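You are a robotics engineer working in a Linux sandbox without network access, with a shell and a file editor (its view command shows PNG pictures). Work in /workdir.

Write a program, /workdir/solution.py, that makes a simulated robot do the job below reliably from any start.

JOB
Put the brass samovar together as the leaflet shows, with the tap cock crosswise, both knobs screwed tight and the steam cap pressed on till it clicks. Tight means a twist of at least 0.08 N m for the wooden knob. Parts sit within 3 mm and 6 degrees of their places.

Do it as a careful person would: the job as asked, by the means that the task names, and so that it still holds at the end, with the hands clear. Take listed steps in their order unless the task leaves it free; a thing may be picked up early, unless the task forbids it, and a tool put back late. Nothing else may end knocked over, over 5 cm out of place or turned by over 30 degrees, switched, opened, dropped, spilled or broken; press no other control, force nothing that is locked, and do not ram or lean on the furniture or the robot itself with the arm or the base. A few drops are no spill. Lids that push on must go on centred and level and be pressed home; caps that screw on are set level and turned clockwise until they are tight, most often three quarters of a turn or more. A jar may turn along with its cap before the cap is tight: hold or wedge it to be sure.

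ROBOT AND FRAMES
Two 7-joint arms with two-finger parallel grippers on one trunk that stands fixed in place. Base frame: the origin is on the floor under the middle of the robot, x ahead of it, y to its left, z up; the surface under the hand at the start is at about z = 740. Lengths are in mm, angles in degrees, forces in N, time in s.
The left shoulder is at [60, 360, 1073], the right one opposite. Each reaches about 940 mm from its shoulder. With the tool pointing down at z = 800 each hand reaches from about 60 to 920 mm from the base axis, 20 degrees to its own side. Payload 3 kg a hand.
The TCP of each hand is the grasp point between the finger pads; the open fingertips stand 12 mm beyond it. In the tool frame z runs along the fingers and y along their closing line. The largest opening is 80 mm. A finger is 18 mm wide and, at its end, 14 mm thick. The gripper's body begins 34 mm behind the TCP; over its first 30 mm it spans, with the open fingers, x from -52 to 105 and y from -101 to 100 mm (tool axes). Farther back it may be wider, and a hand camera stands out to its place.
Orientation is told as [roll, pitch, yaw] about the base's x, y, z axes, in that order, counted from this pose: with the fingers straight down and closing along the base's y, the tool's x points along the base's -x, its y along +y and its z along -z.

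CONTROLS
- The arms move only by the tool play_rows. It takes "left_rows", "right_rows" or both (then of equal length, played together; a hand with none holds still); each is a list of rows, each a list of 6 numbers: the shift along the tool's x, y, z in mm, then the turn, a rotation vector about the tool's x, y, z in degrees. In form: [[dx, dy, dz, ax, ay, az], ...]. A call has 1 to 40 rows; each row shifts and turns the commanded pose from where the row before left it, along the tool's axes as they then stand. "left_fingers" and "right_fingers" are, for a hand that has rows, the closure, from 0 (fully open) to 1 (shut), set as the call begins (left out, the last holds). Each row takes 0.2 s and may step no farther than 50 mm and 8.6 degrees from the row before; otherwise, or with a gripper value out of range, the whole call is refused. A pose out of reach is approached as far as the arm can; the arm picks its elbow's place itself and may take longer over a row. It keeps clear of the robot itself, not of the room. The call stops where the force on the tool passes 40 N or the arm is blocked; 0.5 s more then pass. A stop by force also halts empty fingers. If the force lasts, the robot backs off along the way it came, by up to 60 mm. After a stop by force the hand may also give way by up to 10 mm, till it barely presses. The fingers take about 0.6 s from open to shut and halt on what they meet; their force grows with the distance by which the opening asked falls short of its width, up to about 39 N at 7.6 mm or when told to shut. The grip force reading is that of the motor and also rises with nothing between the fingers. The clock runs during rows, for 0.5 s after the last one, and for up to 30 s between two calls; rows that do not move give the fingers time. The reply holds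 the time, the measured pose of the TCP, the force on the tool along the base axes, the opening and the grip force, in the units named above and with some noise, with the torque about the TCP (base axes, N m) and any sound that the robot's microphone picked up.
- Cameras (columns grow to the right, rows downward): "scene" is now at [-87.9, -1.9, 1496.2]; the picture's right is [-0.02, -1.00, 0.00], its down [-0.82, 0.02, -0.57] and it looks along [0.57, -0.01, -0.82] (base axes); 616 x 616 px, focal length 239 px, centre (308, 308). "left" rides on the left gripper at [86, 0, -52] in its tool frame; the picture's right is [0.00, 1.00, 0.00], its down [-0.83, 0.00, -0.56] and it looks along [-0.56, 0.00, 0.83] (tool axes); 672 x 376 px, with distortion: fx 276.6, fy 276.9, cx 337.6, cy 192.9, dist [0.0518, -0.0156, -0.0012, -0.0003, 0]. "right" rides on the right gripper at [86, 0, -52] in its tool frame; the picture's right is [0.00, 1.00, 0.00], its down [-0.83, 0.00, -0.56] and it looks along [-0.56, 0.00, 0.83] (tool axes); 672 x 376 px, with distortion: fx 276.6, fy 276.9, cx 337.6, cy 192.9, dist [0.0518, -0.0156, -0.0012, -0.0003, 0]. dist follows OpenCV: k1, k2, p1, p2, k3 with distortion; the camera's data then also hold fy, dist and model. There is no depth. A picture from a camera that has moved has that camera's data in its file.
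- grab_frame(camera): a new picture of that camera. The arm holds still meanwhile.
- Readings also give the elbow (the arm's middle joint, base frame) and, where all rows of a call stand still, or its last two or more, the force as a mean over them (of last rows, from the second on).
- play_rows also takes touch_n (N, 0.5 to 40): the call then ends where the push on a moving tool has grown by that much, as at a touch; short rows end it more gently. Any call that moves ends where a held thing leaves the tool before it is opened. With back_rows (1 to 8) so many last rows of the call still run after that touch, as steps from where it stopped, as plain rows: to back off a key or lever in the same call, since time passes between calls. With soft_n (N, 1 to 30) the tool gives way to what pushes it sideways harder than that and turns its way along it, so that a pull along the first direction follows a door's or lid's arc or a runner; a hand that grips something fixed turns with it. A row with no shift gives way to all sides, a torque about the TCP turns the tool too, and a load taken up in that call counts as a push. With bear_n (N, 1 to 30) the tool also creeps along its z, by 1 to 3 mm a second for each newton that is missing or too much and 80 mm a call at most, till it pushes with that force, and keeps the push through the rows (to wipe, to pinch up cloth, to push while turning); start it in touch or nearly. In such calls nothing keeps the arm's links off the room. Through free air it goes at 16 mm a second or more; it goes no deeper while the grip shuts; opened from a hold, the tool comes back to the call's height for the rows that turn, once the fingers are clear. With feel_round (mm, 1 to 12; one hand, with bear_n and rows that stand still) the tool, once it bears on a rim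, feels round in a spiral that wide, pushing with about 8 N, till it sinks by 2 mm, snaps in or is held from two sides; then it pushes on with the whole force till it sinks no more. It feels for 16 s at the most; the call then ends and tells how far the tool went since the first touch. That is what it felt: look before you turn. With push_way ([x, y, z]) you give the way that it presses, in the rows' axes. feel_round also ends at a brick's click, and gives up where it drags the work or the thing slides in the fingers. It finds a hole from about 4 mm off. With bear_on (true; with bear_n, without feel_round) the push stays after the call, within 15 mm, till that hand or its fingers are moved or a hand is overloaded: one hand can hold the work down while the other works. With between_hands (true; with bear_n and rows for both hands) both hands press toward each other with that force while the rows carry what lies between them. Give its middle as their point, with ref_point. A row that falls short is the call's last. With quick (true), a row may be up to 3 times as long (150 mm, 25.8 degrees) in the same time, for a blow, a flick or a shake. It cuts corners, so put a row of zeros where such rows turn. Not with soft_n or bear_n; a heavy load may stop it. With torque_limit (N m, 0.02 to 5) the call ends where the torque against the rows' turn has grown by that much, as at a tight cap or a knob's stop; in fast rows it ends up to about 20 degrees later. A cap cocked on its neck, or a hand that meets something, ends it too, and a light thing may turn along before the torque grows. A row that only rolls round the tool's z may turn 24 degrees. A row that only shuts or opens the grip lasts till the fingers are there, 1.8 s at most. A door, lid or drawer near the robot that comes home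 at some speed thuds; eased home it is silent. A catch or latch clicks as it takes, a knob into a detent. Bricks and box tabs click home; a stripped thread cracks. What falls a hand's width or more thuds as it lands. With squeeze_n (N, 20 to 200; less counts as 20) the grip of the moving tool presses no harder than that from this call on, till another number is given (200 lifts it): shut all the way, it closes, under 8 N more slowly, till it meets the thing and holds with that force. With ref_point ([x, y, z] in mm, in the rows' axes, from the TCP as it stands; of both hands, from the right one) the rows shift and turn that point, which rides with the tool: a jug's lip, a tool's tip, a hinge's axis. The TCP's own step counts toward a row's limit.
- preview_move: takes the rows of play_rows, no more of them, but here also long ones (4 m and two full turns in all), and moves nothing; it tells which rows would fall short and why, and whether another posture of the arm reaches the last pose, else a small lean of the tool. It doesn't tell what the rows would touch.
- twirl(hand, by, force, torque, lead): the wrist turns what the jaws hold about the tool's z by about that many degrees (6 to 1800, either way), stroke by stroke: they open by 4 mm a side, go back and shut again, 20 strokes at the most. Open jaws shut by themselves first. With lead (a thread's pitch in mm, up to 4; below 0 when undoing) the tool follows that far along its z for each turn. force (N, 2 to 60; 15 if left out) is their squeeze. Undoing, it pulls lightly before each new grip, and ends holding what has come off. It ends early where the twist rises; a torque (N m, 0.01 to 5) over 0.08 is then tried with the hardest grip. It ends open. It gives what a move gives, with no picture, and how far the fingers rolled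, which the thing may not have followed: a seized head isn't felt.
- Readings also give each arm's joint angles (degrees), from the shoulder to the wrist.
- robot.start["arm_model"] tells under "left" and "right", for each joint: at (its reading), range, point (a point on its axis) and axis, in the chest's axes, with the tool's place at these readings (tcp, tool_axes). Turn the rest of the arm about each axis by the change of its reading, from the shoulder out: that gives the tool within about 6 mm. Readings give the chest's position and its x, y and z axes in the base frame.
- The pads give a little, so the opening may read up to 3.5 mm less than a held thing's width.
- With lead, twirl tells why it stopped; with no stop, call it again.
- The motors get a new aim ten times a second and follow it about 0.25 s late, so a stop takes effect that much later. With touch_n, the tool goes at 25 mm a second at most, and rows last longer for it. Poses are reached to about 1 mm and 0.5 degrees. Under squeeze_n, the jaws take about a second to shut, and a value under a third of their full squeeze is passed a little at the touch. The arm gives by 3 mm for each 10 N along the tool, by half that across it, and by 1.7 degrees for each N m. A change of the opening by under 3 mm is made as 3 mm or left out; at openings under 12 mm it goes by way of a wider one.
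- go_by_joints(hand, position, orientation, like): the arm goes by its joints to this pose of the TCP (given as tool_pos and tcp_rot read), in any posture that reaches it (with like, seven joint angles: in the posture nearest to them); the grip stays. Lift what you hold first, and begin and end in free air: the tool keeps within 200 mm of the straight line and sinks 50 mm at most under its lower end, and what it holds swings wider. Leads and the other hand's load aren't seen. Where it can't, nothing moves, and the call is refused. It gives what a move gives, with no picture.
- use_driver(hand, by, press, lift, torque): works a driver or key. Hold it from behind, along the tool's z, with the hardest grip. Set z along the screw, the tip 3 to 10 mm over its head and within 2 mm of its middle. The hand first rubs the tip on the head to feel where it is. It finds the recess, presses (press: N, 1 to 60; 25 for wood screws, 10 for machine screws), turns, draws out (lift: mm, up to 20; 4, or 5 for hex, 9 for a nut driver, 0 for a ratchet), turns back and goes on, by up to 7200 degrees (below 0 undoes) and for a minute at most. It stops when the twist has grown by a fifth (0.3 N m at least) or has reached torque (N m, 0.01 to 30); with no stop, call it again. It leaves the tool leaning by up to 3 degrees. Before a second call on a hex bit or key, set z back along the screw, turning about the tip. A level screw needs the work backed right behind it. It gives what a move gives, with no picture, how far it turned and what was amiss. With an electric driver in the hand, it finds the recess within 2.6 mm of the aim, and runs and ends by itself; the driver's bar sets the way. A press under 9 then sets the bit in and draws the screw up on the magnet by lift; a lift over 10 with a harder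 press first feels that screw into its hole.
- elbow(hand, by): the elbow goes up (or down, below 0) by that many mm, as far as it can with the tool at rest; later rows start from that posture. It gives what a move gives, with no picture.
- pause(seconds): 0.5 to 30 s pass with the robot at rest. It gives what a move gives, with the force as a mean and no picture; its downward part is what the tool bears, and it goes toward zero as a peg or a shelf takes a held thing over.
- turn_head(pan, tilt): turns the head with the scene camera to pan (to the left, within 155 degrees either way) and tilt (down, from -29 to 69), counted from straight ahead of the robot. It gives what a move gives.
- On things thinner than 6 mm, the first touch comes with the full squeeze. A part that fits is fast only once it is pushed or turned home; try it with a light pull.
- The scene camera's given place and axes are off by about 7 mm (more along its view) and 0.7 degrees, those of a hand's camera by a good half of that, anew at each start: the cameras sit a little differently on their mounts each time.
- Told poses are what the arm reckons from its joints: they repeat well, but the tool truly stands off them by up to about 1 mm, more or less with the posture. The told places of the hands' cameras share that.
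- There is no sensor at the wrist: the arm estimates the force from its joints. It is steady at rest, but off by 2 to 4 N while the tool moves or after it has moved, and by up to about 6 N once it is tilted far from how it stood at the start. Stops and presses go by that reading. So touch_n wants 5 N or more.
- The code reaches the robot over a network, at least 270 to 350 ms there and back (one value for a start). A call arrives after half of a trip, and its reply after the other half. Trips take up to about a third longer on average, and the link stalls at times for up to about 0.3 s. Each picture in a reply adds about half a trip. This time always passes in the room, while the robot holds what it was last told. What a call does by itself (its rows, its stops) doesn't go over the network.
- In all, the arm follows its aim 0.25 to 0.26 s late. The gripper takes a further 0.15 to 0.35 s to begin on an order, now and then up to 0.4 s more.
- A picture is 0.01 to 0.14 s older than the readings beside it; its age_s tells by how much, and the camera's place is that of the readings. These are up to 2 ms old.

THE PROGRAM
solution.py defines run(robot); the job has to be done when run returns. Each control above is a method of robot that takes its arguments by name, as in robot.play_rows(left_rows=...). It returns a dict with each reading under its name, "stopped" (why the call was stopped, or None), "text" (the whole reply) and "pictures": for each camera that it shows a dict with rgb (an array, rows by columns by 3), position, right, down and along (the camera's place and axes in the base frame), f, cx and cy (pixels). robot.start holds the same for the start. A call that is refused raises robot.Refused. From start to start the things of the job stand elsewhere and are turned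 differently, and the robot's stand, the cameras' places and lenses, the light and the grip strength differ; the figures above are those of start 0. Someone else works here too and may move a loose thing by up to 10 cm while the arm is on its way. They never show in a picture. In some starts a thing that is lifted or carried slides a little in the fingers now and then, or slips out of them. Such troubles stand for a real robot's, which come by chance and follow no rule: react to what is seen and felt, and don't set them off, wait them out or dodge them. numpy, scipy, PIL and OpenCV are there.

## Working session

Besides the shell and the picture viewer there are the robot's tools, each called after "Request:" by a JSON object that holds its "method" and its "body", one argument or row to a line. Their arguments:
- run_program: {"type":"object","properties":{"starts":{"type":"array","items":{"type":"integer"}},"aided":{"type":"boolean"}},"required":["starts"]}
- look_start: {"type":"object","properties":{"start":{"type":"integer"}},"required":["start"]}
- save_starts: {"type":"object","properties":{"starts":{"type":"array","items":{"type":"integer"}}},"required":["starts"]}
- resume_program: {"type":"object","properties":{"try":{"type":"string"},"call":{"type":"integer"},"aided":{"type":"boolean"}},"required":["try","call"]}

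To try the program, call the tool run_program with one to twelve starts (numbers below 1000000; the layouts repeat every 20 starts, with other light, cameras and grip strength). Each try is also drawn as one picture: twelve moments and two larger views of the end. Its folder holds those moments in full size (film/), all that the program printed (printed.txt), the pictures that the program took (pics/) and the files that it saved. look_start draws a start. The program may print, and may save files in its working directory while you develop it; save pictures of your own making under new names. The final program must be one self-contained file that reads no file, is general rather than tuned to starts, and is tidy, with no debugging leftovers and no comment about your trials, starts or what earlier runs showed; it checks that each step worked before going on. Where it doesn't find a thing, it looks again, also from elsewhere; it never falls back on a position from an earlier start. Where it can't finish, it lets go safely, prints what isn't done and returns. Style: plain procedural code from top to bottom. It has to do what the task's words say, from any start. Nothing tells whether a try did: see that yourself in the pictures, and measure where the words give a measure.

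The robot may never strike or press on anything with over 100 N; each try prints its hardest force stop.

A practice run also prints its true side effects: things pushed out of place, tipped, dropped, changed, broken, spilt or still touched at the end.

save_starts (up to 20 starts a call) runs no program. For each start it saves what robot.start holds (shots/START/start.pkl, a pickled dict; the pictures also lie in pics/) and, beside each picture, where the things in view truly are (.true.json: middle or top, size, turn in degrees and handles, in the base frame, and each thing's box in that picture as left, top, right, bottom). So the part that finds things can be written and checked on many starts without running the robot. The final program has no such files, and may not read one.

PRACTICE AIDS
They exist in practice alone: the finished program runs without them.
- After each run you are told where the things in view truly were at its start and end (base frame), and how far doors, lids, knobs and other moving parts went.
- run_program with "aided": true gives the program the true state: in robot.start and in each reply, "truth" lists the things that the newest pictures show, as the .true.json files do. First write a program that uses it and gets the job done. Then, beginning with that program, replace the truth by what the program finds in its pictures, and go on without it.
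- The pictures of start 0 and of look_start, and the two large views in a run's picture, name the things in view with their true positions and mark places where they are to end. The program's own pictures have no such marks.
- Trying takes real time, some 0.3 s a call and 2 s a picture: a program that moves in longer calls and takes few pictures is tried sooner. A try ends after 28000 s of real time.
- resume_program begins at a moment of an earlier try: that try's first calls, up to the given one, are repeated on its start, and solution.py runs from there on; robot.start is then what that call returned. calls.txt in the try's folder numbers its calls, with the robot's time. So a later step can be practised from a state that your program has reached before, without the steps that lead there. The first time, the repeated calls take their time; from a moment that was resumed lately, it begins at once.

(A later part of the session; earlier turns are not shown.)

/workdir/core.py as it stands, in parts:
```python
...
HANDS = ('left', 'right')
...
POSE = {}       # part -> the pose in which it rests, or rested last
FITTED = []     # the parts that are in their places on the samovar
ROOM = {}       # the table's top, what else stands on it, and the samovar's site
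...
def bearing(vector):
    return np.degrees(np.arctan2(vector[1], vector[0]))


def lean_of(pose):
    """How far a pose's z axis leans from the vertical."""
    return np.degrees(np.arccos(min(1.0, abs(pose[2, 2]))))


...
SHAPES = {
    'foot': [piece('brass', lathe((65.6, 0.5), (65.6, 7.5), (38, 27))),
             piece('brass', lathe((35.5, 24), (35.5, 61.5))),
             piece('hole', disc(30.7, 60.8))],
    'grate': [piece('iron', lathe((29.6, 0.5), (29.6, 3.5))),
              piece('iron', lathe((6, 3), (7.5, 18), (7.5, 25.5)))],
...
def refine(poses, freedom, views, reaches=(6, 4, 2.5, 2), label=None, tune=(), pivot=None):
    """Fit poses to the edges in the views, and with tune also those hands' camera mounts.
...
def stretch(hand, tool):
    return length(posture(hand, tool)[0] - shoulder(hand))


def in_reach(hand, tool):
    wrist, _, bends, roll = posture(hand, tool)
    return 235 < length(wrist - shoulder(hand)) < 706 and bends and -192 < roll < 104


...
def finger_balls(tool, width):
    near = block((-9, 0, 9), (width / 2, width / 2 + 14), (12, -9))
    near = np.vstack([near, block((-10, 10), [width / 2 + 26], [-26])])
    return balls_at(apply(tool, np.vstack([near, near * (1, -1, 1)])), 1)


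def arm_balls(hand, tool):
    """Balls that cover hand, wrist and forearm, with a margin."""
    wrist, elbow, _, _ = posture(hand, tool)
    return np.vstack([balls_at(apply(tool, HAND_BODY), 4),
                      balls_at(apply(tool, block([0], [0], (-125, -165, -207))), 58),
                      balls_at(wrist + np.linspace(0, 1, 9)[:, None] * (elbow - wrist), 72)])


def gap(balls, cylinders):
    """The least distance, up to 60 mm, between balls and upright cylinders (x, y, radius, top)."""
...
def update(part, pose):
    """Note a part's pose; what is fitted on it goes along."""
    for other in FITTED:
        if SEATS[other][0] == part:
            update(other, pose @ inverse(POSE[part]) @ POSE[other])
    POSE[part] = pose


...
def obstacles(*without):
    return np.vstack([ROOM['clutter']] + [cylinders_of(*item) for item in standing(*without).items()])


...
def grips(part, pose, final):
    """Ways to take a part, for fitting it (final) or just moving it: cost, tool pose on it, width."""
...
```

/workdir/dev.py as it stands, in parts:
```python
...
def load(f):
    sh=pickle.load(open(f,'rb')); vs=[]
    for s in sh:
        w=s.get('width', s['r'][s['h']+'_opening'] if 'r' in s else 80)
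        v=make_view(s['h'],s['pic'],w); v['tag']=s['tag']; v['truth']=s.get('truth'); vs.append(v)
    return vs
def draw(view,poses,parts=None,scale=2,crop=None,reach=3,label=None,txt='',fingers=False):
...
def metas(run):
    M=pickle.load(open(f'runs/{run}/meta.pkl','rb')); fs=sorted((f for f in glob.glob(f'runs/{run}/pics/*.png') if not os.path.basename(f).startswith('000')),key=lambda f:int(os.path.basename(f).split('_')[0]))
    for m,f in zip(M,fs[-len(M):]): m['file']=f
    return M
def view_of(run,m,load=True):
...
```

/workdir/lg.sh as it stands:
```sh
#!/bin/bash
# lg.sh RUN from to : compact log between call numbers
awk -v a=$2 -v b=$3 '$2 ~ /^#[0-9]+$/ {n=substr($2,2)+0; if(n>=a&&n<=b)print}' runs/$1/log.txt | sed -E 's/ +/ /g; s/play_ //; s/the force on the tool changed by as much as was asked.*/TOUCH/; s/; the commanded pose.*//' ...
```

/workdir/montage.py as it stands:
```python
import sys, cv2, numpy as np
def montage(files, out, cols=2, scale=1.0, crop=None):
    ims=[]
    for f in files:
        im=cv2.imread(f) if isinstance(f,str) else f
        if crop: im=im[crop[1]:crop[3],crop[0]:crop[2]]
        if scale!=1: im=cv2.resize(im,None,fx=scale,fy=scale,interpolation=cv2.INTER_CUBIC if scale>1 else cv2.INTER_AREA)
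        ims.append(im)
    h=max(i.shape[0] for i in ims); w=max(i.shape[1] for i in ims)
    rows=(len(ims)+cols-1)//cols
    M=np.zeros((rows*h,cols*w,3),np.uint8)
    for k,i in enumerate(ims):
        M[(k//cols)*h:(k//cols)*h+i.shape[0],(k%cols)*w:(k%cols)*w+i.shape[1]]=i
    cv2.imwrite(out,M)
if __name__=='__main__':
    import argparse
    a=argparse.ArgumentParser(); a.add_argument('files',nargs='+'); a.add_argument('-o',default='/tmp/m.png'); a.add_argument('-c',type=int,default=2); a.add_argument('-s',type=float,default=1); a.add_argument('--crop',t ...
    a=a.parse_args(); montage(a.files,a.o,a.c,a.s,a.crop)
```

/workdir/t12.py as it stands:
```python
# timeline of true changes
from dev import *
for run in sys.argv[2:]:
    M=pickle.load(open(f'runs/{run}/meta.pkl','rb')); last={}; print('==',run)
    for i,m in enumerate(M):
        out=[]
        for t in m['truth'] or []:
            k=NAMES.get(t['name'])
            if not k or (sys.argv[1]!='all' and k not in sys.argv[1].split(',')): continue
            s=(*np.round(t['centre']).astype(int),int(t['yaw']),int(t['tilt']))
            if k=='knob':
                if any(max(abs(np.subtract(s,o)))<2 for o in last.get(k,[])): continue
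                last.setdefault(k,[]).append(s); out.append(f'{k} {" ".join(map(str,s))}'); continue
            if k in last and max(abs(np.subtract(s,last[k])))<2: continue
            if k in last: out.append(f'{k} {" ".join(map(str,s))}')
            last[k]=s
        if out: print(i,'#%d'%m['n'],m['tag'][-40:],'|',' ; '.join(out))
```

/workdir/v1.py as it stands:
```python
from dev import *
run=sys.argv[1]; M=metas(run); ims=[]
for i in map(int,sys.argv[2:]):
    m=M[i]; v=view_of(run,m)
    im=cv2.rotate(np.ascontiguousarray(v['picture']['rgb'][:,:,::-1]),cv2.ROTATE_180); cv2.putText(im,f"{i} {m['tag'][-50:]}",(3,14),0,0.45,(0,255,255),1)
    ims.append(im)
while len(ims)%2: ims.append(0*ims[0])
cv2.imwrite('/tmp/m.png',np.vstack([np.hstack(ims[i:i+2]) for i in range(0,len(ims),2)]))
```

```bash
cd /workdir && ./lg.sh 016_start123 165 210 170 | grep -v -E "refine|snap|slippage|identify"; python3 t12.py cock 016_start114 016_start123 016_start117 016_start112
```

```text
 402 #165 . l 2 <459.2 -120.0 786.6 y90.9 l25.1> F [ 0.2 -1.3 1. ] o 50.0 j [30, 22, -77] -106 
 404 #166 . l 2 {'left_fingers': 1.0} <459.1 -120.1 786.6 y90.9 l25.1> F [ 0. -1.4 1.1] o 36.6 j [30, 22, -77] -106 
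 406 #168 . l 4 <459.0 -120.0 811.1 y90.9 l25.1> F [ 1.7 -0.1 -0.5] o 36.6 j [31, 21, -75] -100 
 406 #168 >insert_cock left <497.1 39.3 826.0 y-179.3 l0.0>
 406 #168 >hover left <497.1 39.3 826.0 y-179.3 l0.0> 21
 410 #169 . l 19 <497.1 39.1 927.7 y-179.6 l25.0> F [ 1.3 -0.4 0.7] o 36.6 j [74, -38, 70] 81 
 414 #171 . l 9 {'touch_n': 7} <496.8 39.0 898.2 y-179.1 l25.0> F [ 1.7 -0.2 -0.4] o 36.6 j [73, -38, 72] 91 
 417 #174 . l 8 <497.4 38.9 886.2 y-179.1 l25.0> F [ 0.5 -2.1 -0.8] o 36.6 j [73, -37, 73] 95 
 420 #176 . l 8 <497.5 39.6 873.0 y-179.1 l25.0> F [ 1.7 -0.1 -1.5] o 36.6 j [72, -37, 73] 100 
 420 #176 >release left
 422 #177 . l 2 {'left_fingers': 0.38} <497.5 39.5 873.1 y-179.1 l25.0> F [ 1.6 0. -0.8] o 49.6 j [72, -37, 73] 100 
 423 #178 . l 4 <497.2 39.7 918.0 y-179.1 l25.0> F [1. 0.9 0. ] o 49.6 j [73, -38, 71] 84 
 423 #178 >sits_right left cock
 426 #179 . l 11 {'left_fingers': 0.0} <497.1 39.2 968.9 y-126.3 l0.4> F [ 2.7 -0.6 1. ] o 79.6 j [70, -34, 86] 90 
 432 #181 . l 24 {'left_fingers': 0.0} <497.1 39.2 968.9 y53.7 l0.2> F [ 0.7 -0.9 1. ] o 79.6 j [56, -20, -93] -90 
 432 #182 <sits_right True
 432 #182 >fit lid
 432 #182 >find_seat right lid
 438 #183 . l 20 {'left_fingers': 0.0} <430.1 520.4 1079.3 y-180.0 l0.1> F [ 2.6 -1.5 1.1] o 79.6 j [14, -34, -8] -24 
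 443 #184 . r 21 {'right_fingers': 0.0} <620.5 40.1 1027.8 y-54.4 l0.1> F [-0.1 1.2 -0.5] o 80.0 j [32, 4, -89] -90 
 450 #186 . r 24 {'right_fingers': 0.0} <619.4 40.2 1028.0 y125.6 l0.1> F [ 0.9 0.6 -0.6] o 80.0 j [53, -21, 84] 90 
 450 #187 <find_seat <620.6 39.3 913.0 y-179.8 l0.0>
 450 #187 >locate right lid
 453 #188 . r 11 {'right_fingers': 0.0} <634.7 -208.9 899.3 y104.8 l0.0> F [1.6 1.9 0.7] o 80.0 j [44, -30, 78] 90 
 460 #190 . r 24 {'right_fingers': 0.0} <634.7 -208.5 898.8 y-75.3 l0.3> F [ 0.5 1.2 -0.8] o 80.0 j [16, -1, -90] -90 
 460 #191 >turn_lid <634.6 -208.4 740.0 y0.0 l0.0> {..} (view view)
 460 #191 <turn_lid <634.6 -208.4 740.0 y-156.2 l0.0>
 460 #191 >pick right lid <0.0 0.0 29.0 y30.0 l0.0> 55.60
 464 #192 . r 10 {'right_fingers': 0.14250000000000007} <634.9 -208.5 823.7 y-126.2 l0.1> F [ 0.5 -0.6 1.6] o 69.0 j [21, -6, -43] -39 
 468 #194 . r 12 {'touch_n': 8} <634.6 -208.4 773.1 y-126.2 l0.1> F [0.6 0. 3.7] o 69.0 j [22, -7, -44] -39 
 469 #195 . r 2 <634.5 -208.3 769.4 y-126.2 l0.1> F [0.3 0. 2.5] o 69.0 j [22, -7, -44] -39 
 471 #196 . r 2 {'right_fingers': 1.0} <634.4 -208.3 769.3 y-126.2 l0.1> F [-0.9 1. 2.1] o 55.1 j [22, -7, -44] -39 
 473 #198 . r 4 <634.7 -208.2 793.9 y-126.2 l0.1> F [-0.5 1. -2.1] o 55.1 j [22, -7, -44] -39 
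 473 #198 >insert right lid <620.6 39.3 913.0 y-179.8 l0.0>
 473 #198 >hover right <620.6 39.3 913.0 y-179.8 l0.0> 45
 479 #199 . r 23 <620.9 39.8 1021.5 y-149.6 l0.2> F [-0.7 -0.7 -1.4] o 55.1 j [40, -5, 4] 5 
 482 #201 . r 9 {'touch_n': 7} <620.4 39.1 992.6 y-150.0 l0.1> F [0.7 0.2 0.3] o 55.1 j [40, -5, 4] 5 
 483 #202 . r 2 <620.4 39.1 992.1 y-150.0 l0.1> F [1. 0.3 0.2] o 55.1 j [40, -5, 4] 5 
 483 #203 >lower right <620.6 39.3 913.0 y-179.8 l0.0> 6
 490 #204 . r 30 {'touch_n': 6} <621.0 39.7 942.2 y-150.0 l0.1> F [ 3.4 1.8 -0.5] o 55.2 j [39, -4, 4] 6 {'stopped': "stopped in row 29 (right hand): TOUCH
 490 #204 <lower 0.19
 490 #204 <insert <620.6 39.3 913.2 y-179.8 l0.0>
 490 #204 >release right
 492 #205 . r 2 {'right_fingers': 0.14749999999999996} <620.9 39.9 942.1 y-150.0 l0.1> F [1.8 0.3 0.6] o 68.1 j [39, -4, 4] 6 
 494 #206 . r 5 <620.6 39.1 987.5 y-150.0 l0.1> F [ 0.9 1.6 -0.6] o 68.1 j [39, -4, 4] 5 
 494 #206 >sits_right right lid
 498 #207 . r 13 {'right_fingers': 0.0} <620.6 39.1 1012.2 y125.7 l0.2> F [0.5 0.1 0.2] o 80.0 j [48, -16, 85] 90 
 504 #209 . r 24 {'right_fingers': 0.0} <620.7 39.2 1011.9 y-54.3 l0.3> F [-0.5 0.6 0. ] o 80.0 j [27, 11, -87] -90 
 504 #210 <sits_right True
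 504 #210 >fit knob 1
 504 #210 >find_seat right knob 1
== 016_start114
61 #176 ert_cock:left/hover:left/check_hold:left | cock 498 -39 913 -90 3
62 #179 ert_cock:left/hover:left/check_hold:left | cock 497 -40 882 -90 1
63 #182 ert_cock:left/hover:left/check_hold:left | cock 498 -39 882 -90 3
64 #184 ert_cock:left/hover:left/check_hold:left | cock 497 -40 881 -90 1
66 #187 fit:cock/insert_cock:left | cock 498 -39 870 -90 1
67 #192 fit:cock/sits_right:left,cock | cock 498 -39 855 -90 0
102 #316 fit:knob 1/sits_right:right,knob 1 | cock 499 -41 855 -84 0
== 016_start123
18 #47 _down:right/hover:right/check_hold:right | cock 460 -119 813 -1 1
19 #49 _down:right/hover:right/check_hold:right | cock 460 -119 784 -1 1
20 #55 te:/move_aside:knob 1/locate:left,knob 1 | cock 460 -119 769 -1 0
57 #171 ert_cock:left/hover:left/check_hold:left | cock 498 40 910 89 0
58 #173 ert_cock:left/hover:left/check_hold:left | cock 497 40 881 89 0
60 #176 fit:cock/insert_cock:left | cock 498 40 869 89 0
61 #181 fit:cock/sits_right:left,cock | cock 498 40 855 89 0
71 #209 fit:lid/sits_right:right,lid | cock 499 42 855 85 0
93 #332 fit:knob 2/sits_right:left,knob 2 | cock 499 46 855 83 0
== 016_start117
18 #49 set_down:left/hover:left/check_hold:left | cock 640 459 814 30 0
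19 #53 set_down:left/hover:left/check_hold:left | cock 640 459 783 29 0
20 #59 e:/move_aside:knob 2/locate:right,knob 2 | cock 640 459 769 30 0
53 #166 ert_cock:left/hover:left/check_hold:left | cock 519 3 912 89 0
54 #170 ert_cock:left/hover:left/check_hold:left | cock 519 3 881 89 0
56 #173 fit:cock/insert_cock:left | cock 520 3 869 90 0
57 #178 fit:cock/sits_right:left,cock | cock 519 2 855 90 0
79 #267 fit:knob 1/sits_right:right,knob 1 | cock 521 1 855 91 0
== 016_start112
44 #122 _cock:right/hover:right/check_hold:right | cock 478 -17 911 -88 0
45 #124 _cock:right/hover:right/check_hold:right | cock 478 -18 881 -88 0
47 #127 fit:cock/insert_cock:right | cock 478 -18 869 -88 0
48 #132 fit:cock/sits_right:right,cock | cock 478 -18 855 -88 0
```

```bash
cd /workdir && grep -h -A14 ">insert_cock" runs/016_*/log.txt >/dev/null; for s in 112 113 114 115 116 117 118 119 120 121 122 123; do echo $s $(sed -n '/>insert_cock/,/>release/p' runs/016_start$s/log.txt | grep "socket" | sed -E 's/.*boiler ([0-9.]+) .* d\[/\1 [/'); done; python3 v1.py 016_start113 78 79 80 81 82 83
```

```text
112 0.66 [ 0.7 -0.2 -1.9] 0.11 [-0.1 -1. -2.4]
113 0.00 [0. 0. 0.] 0.00 [0. 0. 0.]
114 0.71 [ 0.4 0.3 -1.3] 0.14 [-0. 0.3 -0.9]
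115 0.48 [ 0.1 0.2 -0.2] 0.05 [-0. 0. -0.4]
116 0.54 [ 0.9 0.5 -1.4] 0.00 [0. 0. 0.]
117 0.72 [ 0.5 -0.3 -1.4] 0.24 [-0.2 0.3 -2.6]
118 0.74 [ 0.6 0.2 -1. ] 0.18 [ 0. 0. -0.1]
119 0.70 [ 0.8 0.4 -1.3] 0.09 [-0. 0.5 -0.2]
120 0.65 [ 0.5 -0.6 0.2] 0.22 [-0.1 -0.1 -1.1]
121 0.63 [ 0.8 0.6 -1. ] 0.04 [-0. 0. -0.1]
122 0.58 [ 0.2 0.4 -0.5] 0.17 [-0.1 -0.2 -2.2]
123 0.70 [ 0.9 -0. -1.8] 0.09 [-0. -0. -0.4]
```

View /tmp/m.png

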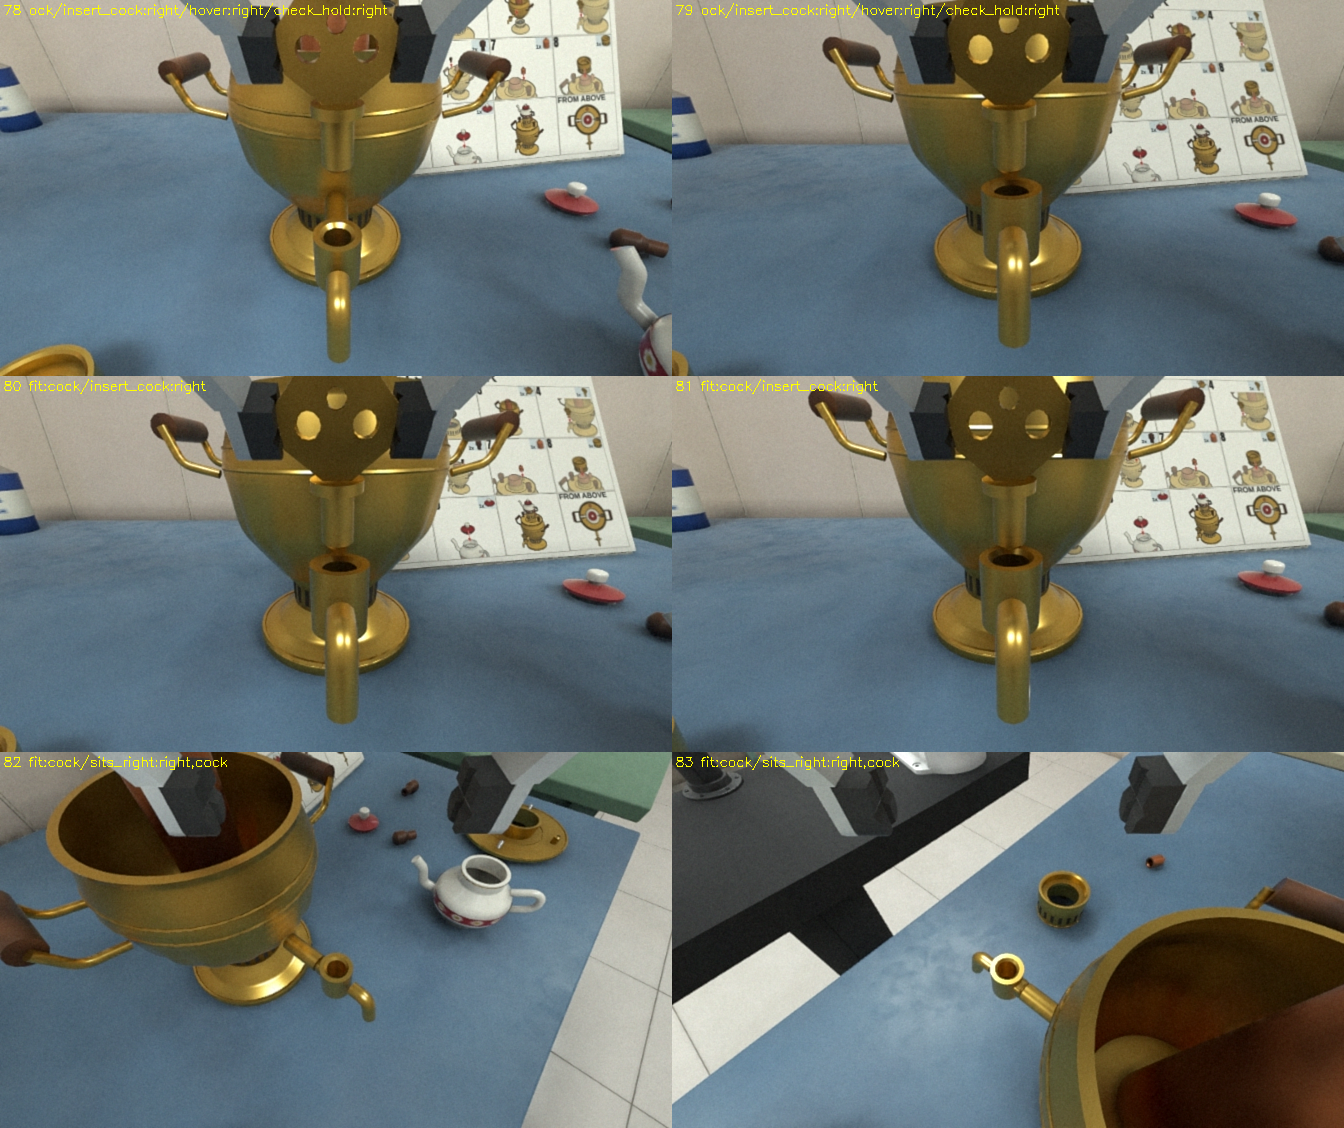

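```bash
cd /workdir
./lg.sh 016_start115 84 113 190 | grep -v "snap" | tail -32; ./lg.sh 016_start113 155 166 190 | grep -E "pick|stopped|TROUB"; python3 t12.py all 016_start113 | tail -8; ./lg.sh 016_start113 246 400 150 | grep -E "identify" | grep "<identify\|teapot" | tail -22
```

```text
 222 #91 >pick left foot <0.0 0.0 50.0 y180.0 l0.0> 72
 225 #92 . l 9 {'left_fingers': 0.0} <551.4 -42.2 844.7 y179.8 l0.0> F [ 0.2 -0.8 0.4] o 79.8 j [59, -21, 28] 39 
 225 #93 refine 1 foot 0.75 <551.3 -42.7 739.2 y0.0 l0.0> d[ 0. -0.1 -0.8]
 229 #94 . l 12 {'touch_n': 8} <552.2 -42.4 793.9 y179.9 l0.0> F [-0.2 -0.5 -0.8] o 79.8 j [57, -18, 26] 39 
 230 #95 . l 2 <550.9 -42.2 790.1 y179.9 l0.0> F [ 0.7 -1. 0.4] o 79.8 j [57, -18, 26] 39 
 232 #96 . l 2 {'left_fingers': 1.0} <550.6 -42.3 789.9 y179.9 l0.0> F [0.3 0. 0.4] o 71.2 j [57, -18, 26] 39 
 232 #97 refine 1 foot 0.77 <551.0 -42.5 741.4 y-0.0 l1.2> d[0.2 0.2 1.5]
 235 #98 . l 4 <551.5 -42.2 814.0 y179.9 l0.1> F [-0.7 -1.6 -9.4] o 71.2 j [58, -19, 27] 39 
 235 #98 >set_down left <620.0 -20.0 740.0 y15.0 l0.0>
 235 #98 >hover left <620.0 -20.0 740.0 y15.0 l0.0> 10
 237 #99 . l 6 <620.2 -20.1 834.6 y-164.9 l0.0> F [-0.6 0.3 -8.9] o 71.2 j [55, -24, 36] 49 
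 237 #100 slippage 81 [0. 0. 0.] [0. 0. 0.] 0.94
 240 #101 . l 9 {'touch_n': 7} <620.5 -20.6 804.9 y-165.0 l0.1> F [-0.4 -1. -9.2] o 71.2 j [54, -22, 36] 49 
 241 #102 . l 2 <620.4 -20.6 804.9 y-165.0 l0.1> F [-0.7 -1. -9.1] o 71.2 j [54, -22, 36] 49 
 241 #103 slippage 81 [0. 0. 0.] [0. 0. 0.] 0.93
 241 #103 >lower left <620.0 -20.0 740.0 y15.0 l0.0>
 245 #104 . l 12 {'touch_n': 6} <619.9 -19.5 789.9 y-165.0 l0.1> F [ 0. -1.5 -8.5] o 71.2 j [53, -22, 35] 49 {'stopped': "stopped in row 11 (left hand): TOUCH
 245 #104 <lower -0.10
 245 #104 >release left
 247 #105 . l 2 {'left_fingers': 0.0} <620.0 -19.6 790.0 y-165.0 l0.1> F [ 0. -1.1 0.2] o 80.0 j [53, -22, 35] 49 
 248 #106 . l 4 <620.2 -19.7 834.7 y-165.0 l0.1> F [ 1. -0.7 1.2] o 80.0 j [54, -23, 36] 49 
 248 #106 >fit grate
 248 #106 >find_seat right grate
 255 #107 . l 25 {'left_fingers': 0.0} <429.7 519.8 1080.4 y179.9 l0.1> F [ 0.1 -2. 0.9] o 80.0 j [26, -44, -1] -23 
 256 #108 . elbow l 0 {'by': 31.49120976995482} <429.7 519.7 1080.3 y179.9 l0.2> F [ 1. -1.2 1.5] o 80.0 j [2, -23, -14] -23 
 262 #109 . r 22 {'right_fingers': 0.0} <619.3 -19.9 872.0 y-58.5 l0.1> F [-1.1 -0.4 0.1] o 79.8 j [15, 18, -81] -90 
 268 #111 . r 24 {'right_fingers': 0.0} <619.6 -20.4 872.3 y121.0 l0.3> F [-0.2 -0.2 0.8] o 79.8 j [43, -13, 84] 90 
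 268 #112 refine 2 foot 0.03 <619.9 -23.7 737.6 y15.0 l0.0> d[-0.1 -3.7 -2.4]
 268 #112 !TROUBLE the foot is not where it was
 268 #112 !TROUBLE the foot is not where it was
 268 #112 >let_go
 271 #113 . pause r 0 {'seconds': 1.5} <619.7 -20.5 872.5 y121.1 l0.3> F [-0.2 -0.2 0.8] o 79.8 j [43, -13, 84] 90 
 361 #155 >pick left boiler <0.0 0.0 153.0 y-105.0 l0.0> 47
 376 #163 . l 34 <614.9 501.2 1010.3 y-86.9 l0.3> F [-0.3 -0.9 1.3] o 0.0 j [-4, -11, 78] 79 {'stopped': 'stopped in row 7 (left hand): the held thing left the tool
 376 #163 !TROUBLE the left hand was stopped on its way (stopped in row 7 (left hand): the held thing left the tool
 376 #163 !TROUBLE the left hand was stopped on its way (stopped in row 7 (left hand): the held thing left the tool
 376 #163 !TROUBLE the left hand was stopped on its way (stopped in row 7 (left hand): the held thing left the tool
54 #169 take_stock: | boiler 632 559 824 124 0
68 #202 t:left,boiler/hover:left/check_hold:left | boiler 582 19 921 -89 0
69 #205 t:left,boiler/hover:left/check_hold:left | boiler 582 20 891 -90 0
70 #211 fit:boiler/sits_right:left,boiler | boiler 582 19 878 -90 0
78 #233 _cock:right/hover:right/check_hold:right | cock 499 19 912 -90 1
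79 #236 _cock:right/hover:right/check_hold:right | cock 502 20 882 -90 10
81 #239 fit:cock/insert_cock:right | boiler 576 19 877 -90 4 ; cock 502 20 871 -90 10
82 #244 fit:cock/sits_right:right,cock | boiler 582 20 878 -89 0 ; cock 208 -74 55 121 100
 638 #284 <identify (<480.8 -379.5 740.0 y0.0 l0.0> 0.83)
 638 #284 >identify teapot [16] {..} arr(225, 390)
 638 #284 <identify (<465.8 -184.3 740.0 y109.4 l0.0> 0.89)
 638 #284 <identify (<430.9 501.3 740.0 y-0.7 l0.0> 0.64)
 638 #284 <identify (<460.9 167.4 740.0 y0.0 l0.0> 0.88)
 638 #284 >identify teapot lid [16] {..} arr(225, 390)
 638 #284 <identify (<669.3 -250.0 740.0 y0.0 l0.0> 0.89)
 638 #284 <identify (None 0)
 638 #284 <identify (<587.6 -271.5 751.2 y-123.5 l88.0> 0.90)
 638 #284 <identify (<663.4 -360.9 751.2 y89.1 l88.0> 0.87)
 638 #284 <identify (<510.6 313.8 748.0 y58.8 l90.0> 0.79)
 676 #302 <identify (<480.9 -379.7 740.0 y0.0 l0.0> 0.85)
 676 #302 >identify teapot [24] {..} arr(225, 390)
 676 #302 <identify (None 0)
 676 #302 <identify (<431.0 501.3 740.0 y-0.3 l0.0> 0.75)
 676 #302 <identify (<461.4 167.6 740.0 y0.0 l0.0> 0.82)
 676 #302 >identify teapot lid [24] {..} arr(225, 390)
 676 #302 <identify (<669.3 -250.1 740.0 y0.0 l0.0> 0.93)
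 676 #302 <identify (None 0)
 676 #302 <identify (<587.5 -271.6 751.2 y-123.5 l88.0> 0.85)
 676 #302 <identify (<663.6 -361.1 751.2 y88.9 l88.0> 0.88)
 676 #302 <identify (<510.8 313.9 748.0 y58.7 l90.0> 0.78)
```

```bash
cd /workdir && python3 t12.py foot,cock,teapot 016_start115 | head; grep -E "#1(09|10|11|12) snap" runs/016_start115/log.txt; python3 v1.py 016_start115 35 36
```

```text
== 016_start115
27 #82 set_down:left/hover:left/check_hold:left | cock 521 459 814 -149 1
28 #85 set_down:left/hover:left/check_hold:left | cock 521 459 784 -150 0
29 #90 prepare_site:/locate:left,foot | cock 522 459 769 -150 0
33 #101 set_down:left/hover:left/check_hold:left | foot 621 -21 816 142 0
34 #104 set_down:left/hover:left/check_hold:left | foot 621 -21 786 142 0
35 #111 fit:grate/find_seat:right,grate | foot 631 -99 771 144 0
49 #148 set_down:left/hover:left/check_hold:left | foot 620 -20 815 159 0
50 #152 set_down:left/hover:left/check_hold:left | foot 620 -21 785 160 0
51 #158 fit:grate/find_seat:right,grate | foot 620 -21 771 160 0
```

View /tmp/m.png

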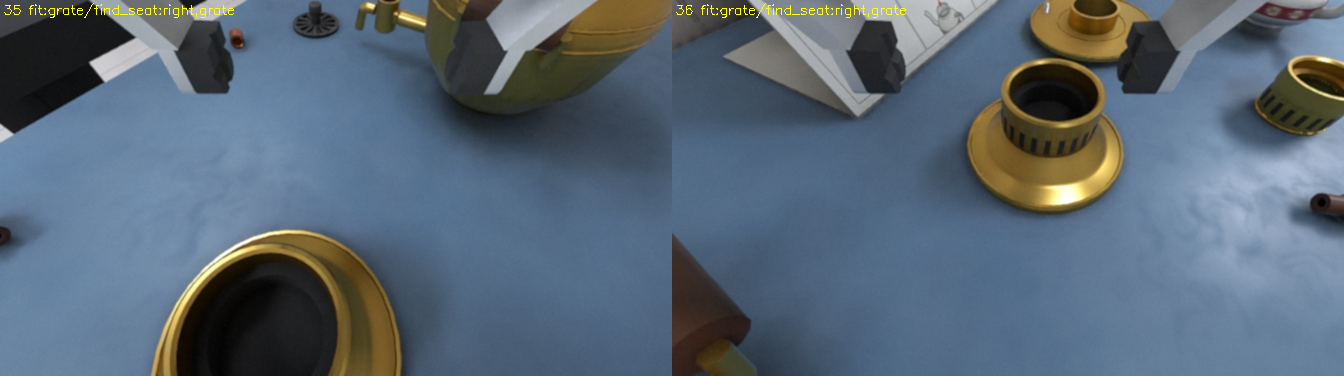

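```bash
cd /workdir && cat > t14.py <<'E'
from dev import *
R,P=pickle.load(open('runs/016_start112/room.pkl','rb')); ROOM.update(R); POSE.update(P); FITTED[:]=['grate','boiler','cock','lid']
p='knob 1'; print(POSE[p][:3,3], ROOM['site'][:3,3])
cyl=obstacles(p); cl=ROOM['clutter']
for h in HANDS:
  for c,g,w in grips(p,POSE[p],False)+grips(p,POSE[p],True):
    T=POSE[p]@g
    print(h[0],round(bearing(-T[:3,0])),round(lean_of(T)),in_reach(h,T),round(stretch(h,T)),round(gap(arm_balls(h,T),cyl)),round(gap(arm_balls(h,T),cl)),round(gap(finger_balls(T,w+13),cyl)),end=' | ')
im=np.full((900,900,3),255,np.uint8)
f=lambda x,y:(int(450-y*0.7),int(900-(x-200)*0.7))
for x,y,r,t in cyl: cv2.circle(im,f(x,y),int(r*.7),(0,int(max(0,255-(t-740))),int(min(255,t-740))),1)
cv2.circle(im,f(*POSE[p][:2,3]),8,(255,0,0),-1); cv2.imwrite('/tmp/m.png',np.hstack([im[200:],cv2.resize(cv2.imread('runs/016_start112/pics/000_scene.png'),(700,700))]))
E
python3 t14.py | cut -c1-2500; grep -E "choose_site|>move_aside" runs/016_start112/log.txt | head
```

```text
[ 813.62 -156.59  751.16] [600. -20. 740.]
l -46 0 False 850 -50 -9 14 | l -46 10 False 818 -67 -6 13 | l -46 10 False 886 -39 -8 15 | l -46 20 False 791 -74 0 13 | l -46 20 False 924 -30 -10 14 | l 44 0 False 850 -50 -9 10 | l 44 10 False 844 -52 -3 9 | l 44 10 False 858 -46 -10 12 | l 44 20 False 841 -47 2 9 | l 44 20 False 868 -36 -11 11 | l 134 0 False 850 -50 -9 14 | l 134 10 False 886 -39 -9 15 | l 134 10 False 818 -67 -6 13 | l 134 20 False 924 -30 -10 14 | l 134 20 False 791 -74 0 13 | l -136 0 False 850 -50 -9 10 | l -136 10 False 858 -46 -12 12 | l -136 10 False 844 -52 -3 9 | l -136 20 False 868 -36 -11 11 | l -136 20 False 841 -47 2 9 | l -46 2 False 842 -51 0 28 | r -46 0 False 710 -9 -9 14 | r -46 10 True 695 -6 -6 13 | r -46 10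 False 728 -8 -8 15 | r -46 20 True 683 0 0 13 | r -46 20 False 749 -10 -10 14 | r 44 0 False 710 -9 -9 10 | r 44 10 True 683 -3 -3 9 | r 44 10 False 741 -10 -10 12 | r 44 20 True 661 2 2 9 | r 44 20 False 775 -11 -11 11 | r 134 0 False 710 -9 -9 14 | r 134 10 False 728 -9 -9 15 | r 134 10 True 695 -6 -6 13 | r 134 20 False 749 -10 -10 14 | r 134 20 True 683 0 0 13 | r -136 0 False 710 -9 -9 10 | r -136 10 False 741 -12 -12 12 | r -136 10 False 683 -3 -3 9 | r -136 20 False 775 -11 -11 11 | r -136 20 False 661 2 2 9 | r -46 2 True 706 0 0 28 | 
    79 #33   >choose_site
    79 #33   <choose_site (<600.0 -20.0 740.0 y180.0 l0.0> ())
   375 #163   >move_aside knob 1
   426 #188   >move_aside knob 1
   462 #207   >move_aside knob 1
   500 #226   >move_aside knob 1
   538 #245   >move_aside knob 1
   576 #264   >move_aside knob 1
   613 #283   >move_aside knob 1
   650 #302   >move_aside knob 1
```

View /tmp/m.png

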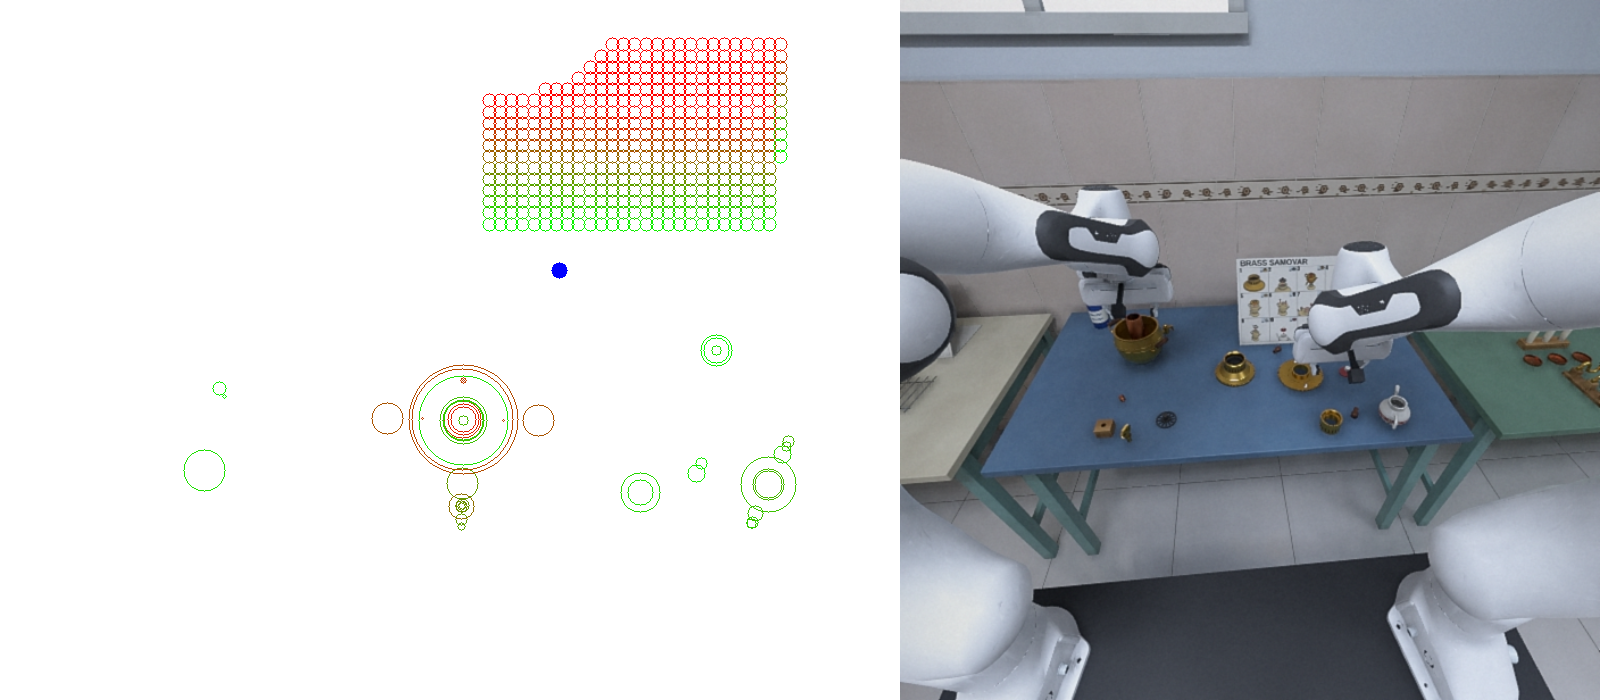

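```bash
cd /workdir && for s in 115 117 118 119 121 122; do echo "== $s"; grep -B3 -A7 ">press_on" runs/016_start$s/log.txt | grep -E "play_|<lower" | sed -E "s/ +/ /g; s/j \[.*\] -?[0-9]+ //; s/'stopped.*//; s/'stops so far[^}]*//" | cut -c1-150; done; grep -h "right_gripper_force\|left_gripper_force" runs/016_start117/calls.txt | head -3; head -c 600 runs/016_start117/calls.txt
```

```text
== 115
 1331 #431 <lower 1.78
 1333 #432 . play_ l 8 {'bear_n': 12} <675.8 -21.9 945.0 y178.4 l0.2> F [ 0.6 0. 12.3] o 15.0 
 1336 #433 . play_ l 8 {'bear_n': 20} <676.5 -21.8 943.5 y178.4 l0.6> F [ 0.1 1. 19.8] o 15.0 {'heard': 'snap'} 
 1337 #434 . play_ l 3 <676.4 -21.8 943.5 y178.5 l0.6> F [ 2.8 -0.2 12.1] o 15.0 
 1338 #435 . play_ l 3 <676.3 -21.7 943.5 y178.5 l0.4> F [ 4.1 -0.8 7.2] o 15.0 
 1340 #436 . play_ l 2 <675.4 -21.2 944.0 y178.5 l0.4> F [ 3. -0.3 4.3] o 15.0 
 1342 #437 . play_ l 2 {'left_fingers': 0.65} <675.7 -21.2 943.8 y178.5 l0.4> F [-1. -0.2 1.8] o 28.0 
== 117
 1201 #368 <lower 0.17
 1204 #369 . play_ r 8 {'bear_n': 12} <696.7 -2.8 943.9 y176.9 l0.2> F [-1.4 -0.3 12.4] o 15.1 
 1206 #370 . play_ r 8 {'bear_n': 20} <698.0 -3.2 942.0 y176.9 l0.6> F [-1.7 0.9 19.9] o 14.8 {'heard': 'snap'} 
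 1208 #371 . play_ r 3 <697.9 -3.2 942.1 y176.8 l0.4> F [ 1.9 1.4 10.8] o 15.1 
 1209 #372 . play_ r 2 <697.5 -3.2 942.1 y176.8 l0.3> F [1.8 1.7 8. ] o 15.1 
 1210 #373 . play_ r 2 <697.0 -3.1 942.0 y176.8 l0.2> F [1. 1.7 5.2] o 15.1 
 1212 #374 . play_ r 2 {'right_fingers': 0.6487499999999999} <697.0 -3.1 941.9 y176.8 l0.2> F [-0.8 1.3 1.5] o 28.1 
== 118
 1248 #398 <lower -0.02
 1250 #399 . play_ r 8 {'bear_n': 12} <636.4 -5.0 943.0 y175.9 l0.5> F [-2. -2.3 12.6] o 14.8 
 1253 #400 . play_ r 8 {'bear_n': 20} <637.9 -4.9 941.7 y175.8 l0.8> F [-0.4 -1.8 19.9] o 14.6 {'heard': 'snap'} 
 1254 #401 . play_ r 3 <637.7 -5.0 941.9 y175.8 l0.6> F [ 1.2 0.1 10.8] o 14.6 
 1256 #402 . play_ r 2 <637.3 -5.5 941.7 y175.8 l0.6> F [2. 0.7 6. ] o 14.6 
 1257 #403 . play_ r 2 <636.6 -5.3 941.6 y175.8 l0.4> F [0.9 0.4 4.7] o 14.6 
 1259 #404 . play_ r 2 {'right_fingers': 0.655} <636.6 -5.3 941.5 y175.8 l0.4> F [-1.1 0.1 -0.1] o 27.4 
== 119
 1480 #510 <lower 2.23
 1483 #511 . play_ r 8 {'bear_n': 12} <639.3 -2.4 945.9 y177.7 l0.4> F [-1.6 -0.9 11.5] o 14.8 {} 
 1485 #512 . play_ r 8 {'bear_n': 20} <641.1 -1.8 942.8 y177.6 l0.8> F [-0.9 -2.7 17.5] o 14.8 {} 
 1488 #513 . play_ r 8 {'bear_n': 29} <642.0 -2.2 935.1 y177.7 l0.5> F [-2.5 -5.5 29.8] o 14.8 {'heard': 'snap', } 
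 1489 #514 . play_ r 4 <640.9 -2.1 935.7 y177.8 l0.8> F [-1. -2. 17.] o 14.5 {} 
 1490 #515 . play_ r 3 <640.3 -1.9 935.8 y177.8 l0.6> F [-1.3 -0.2 10.2] o 14.5 {} 
 1492 #516 . play_ r 2 <640.3 -1.9 935.9 y177.8 l0.5> F [-0.6 0.6 5.1] o 14.5 {} 
== 121
 1622 #571 <lower 1.18
 1624 #572 . play_ r 8 {'bear_n': 12} <698.0 -3.4 944.5 y146.8 l0.6> F [-1.9 -2.5 10.4] o 14.5 {'heard': 'snap'} 
 1625 #573 . play_ r 2 <697.9 -3.4 944.6 y146.8 l0.7> F [ 0.7 -1.1 6.8] o 14.8 
 1627 #574 . play_ r 2 <697.9 -3.4 944.6 y146.8 l0.7> F [ 0.9 -0.8 5.3] o 14.8 
 1628 #575 . play_ r 2 <697.9 -3.4 944.6 y146.8 l0.7> F [ 0.9 -0.9 5.1] o 14.8 
 1630 #576 . play_ r 2 {'right_fingers': 0.6525} <697.9 -3.4 944.6 y146.8 l0.6> F [-0.6 -0.8 0.3] o 27.8 
 1632 #577 . play_ r 4 <697.5 -3.5 986.3 y146.8 l0.6> F [ 0.3 -2.2 0.5] o 27.8 
== 122
 1278 #408 <lower 3.43
 1280 #409 . play_ l 8 {'bear_n': 12} <635.1 -1.8 947.3 y176.9 l0.2> F [-0.6 -1.6 10.9] o 14.3 
 1283 #410 . play_ l 8 {'bear_n': 20} <637.4 -1.9 944.6 y176.9 l0.5> F [ 0.5 -1.4 20. ] o 14.5 {'heard': 'snap'} 
 1284 #411 . play_ l 3 <636.9 -1.8 944.9 y176.9 l0.5> F [ 2.6 -2. 9.9] o 14.3 
 1285 #412 . play_ l 2 <635.9 -1.3 944.9 y177.0 l0.4> F [ 3.3 -1.1 6.5] o 14.3 
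 1286 #413 . play_ l 2 <635.4 -1.1 944.9 y177.0 l0.4> F [ 3.1 -0.5 4.9] o 14.3 
 1289 #414 . play_ l 2 {'left_fingers': 0.65875} <635.4 -1.0 944.9 y177.0 l0.4> F [ 0.5 -0.1 -0.8] o 27.5 
1 2.7 s play_rows
2 5.0 s play_rows
3 5.3 s grab_frame
4 7.7 s play_rows
5 8.0 s grab_frame
6 11.0 s play_rows
7 11.3 s grab_frame
8 13.5 s play_rows
9 13.8 s grab_frame
10 15.9 s play_rows
11 19.1 s play_rows
12 19.4 s grab_frame
13 21.6 s play_rows
14 22.0 s grab_frame
15 24.8 s play_rows
16 25.1 s grab_frame
17 27.3 s play_rows
18 27.7 s grab_frame
19 29.7 s play_rows
20 51.1 s play_rows
21 51.4 s grab_frame
22 55.0 s play_rows
23 55.4 s grab_frame
24 59.0 s play_rows
25 59.3 s grab_frame
26 65.8 s play_rows
27 67.5 s elbow
28 72.2 s play_rows
29 72.6 s grab_frame
30 76.2 s play_rows
31 76.
```

```bash
cd /workdir && cat > t15.py <<'E'
from dev import *
for sh in SHAPES['boiler'][6:8]: sh['label']='spout'
ims=[]
for run in sys.argv[1:]:
    M=metas(run); out=[]
    for m in M:
        if m['tag'].split('/')[-1].startswith('insert_cock'):
            v=view_of(run,m); known={p:T for p,T in POSE.items() if p!='cock'}
            ps,s=refine(known,{'boiler':(0,2,5,0,0,0)},[v],(24,14,8,4,2.5),'spout')
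            out.append(f"{s['boiler']:.2f} {(ps['boiler']-known['boiler'])[:3,3].round(1)}")
            if run[-3:] in('113','117','120'): ims.append(draw(v,ps,['boiler'],1,label='spout')[:,170:510])
    print(run,out)
cv2.imwrite('/tmp/m.png',np.hstack(ims))
E
python3 t15.py $(cd runs; ls -d 016*)
```

```text
016_start112 ['0.85 [ 0.  -0.1  0.9]', '0.82 [ 0.  -0.1  0.8]']
016_start113 ['0.82 [ 0.   0.1 -0.6]', '0.37 [0.  0.1 1.1]']
016_start114 ['0.86 [0.  0.4 1. ]', '0.70 [0.  1.  0.9]']
016_start115 ['0.83 [0.  0.1 1.8]', '0.78 [ 0.  -0.2  1.2]']
016_start116 ['0.82 [0.  0.6 2.5]', '0.80 [ 0.  -1.1  1.5]']
016_start117 ['0.84 [ 0.  -0.2  0.6]', '0.70 [0.  0.7 0.5]']
016_start118 ['0.84 [0.  0.4 1.4]', '0.84 [0.  1.3 1.7]']
016_start119 ['0.83 [0.  0.6 1.1]', '0.75 [ 0.  -0.5  1.4]']
016_start120 ['0.80 [ 0.  -0.7  2.4]', '0.77 [ 0.  -0.5  2.2]']
016_start121 ['0.87 [0.  0.7 2.8]', '0.83 [ 0.  -0.9  2.4]']
016_start122 ['0.77 [0.  0.3 1.5]', '0.82 [ 0.  -0.3  1.2]']
016_start123 ['0.83 [0.  0.  0.9]', '0.85 [0. 0. 1.]']
```

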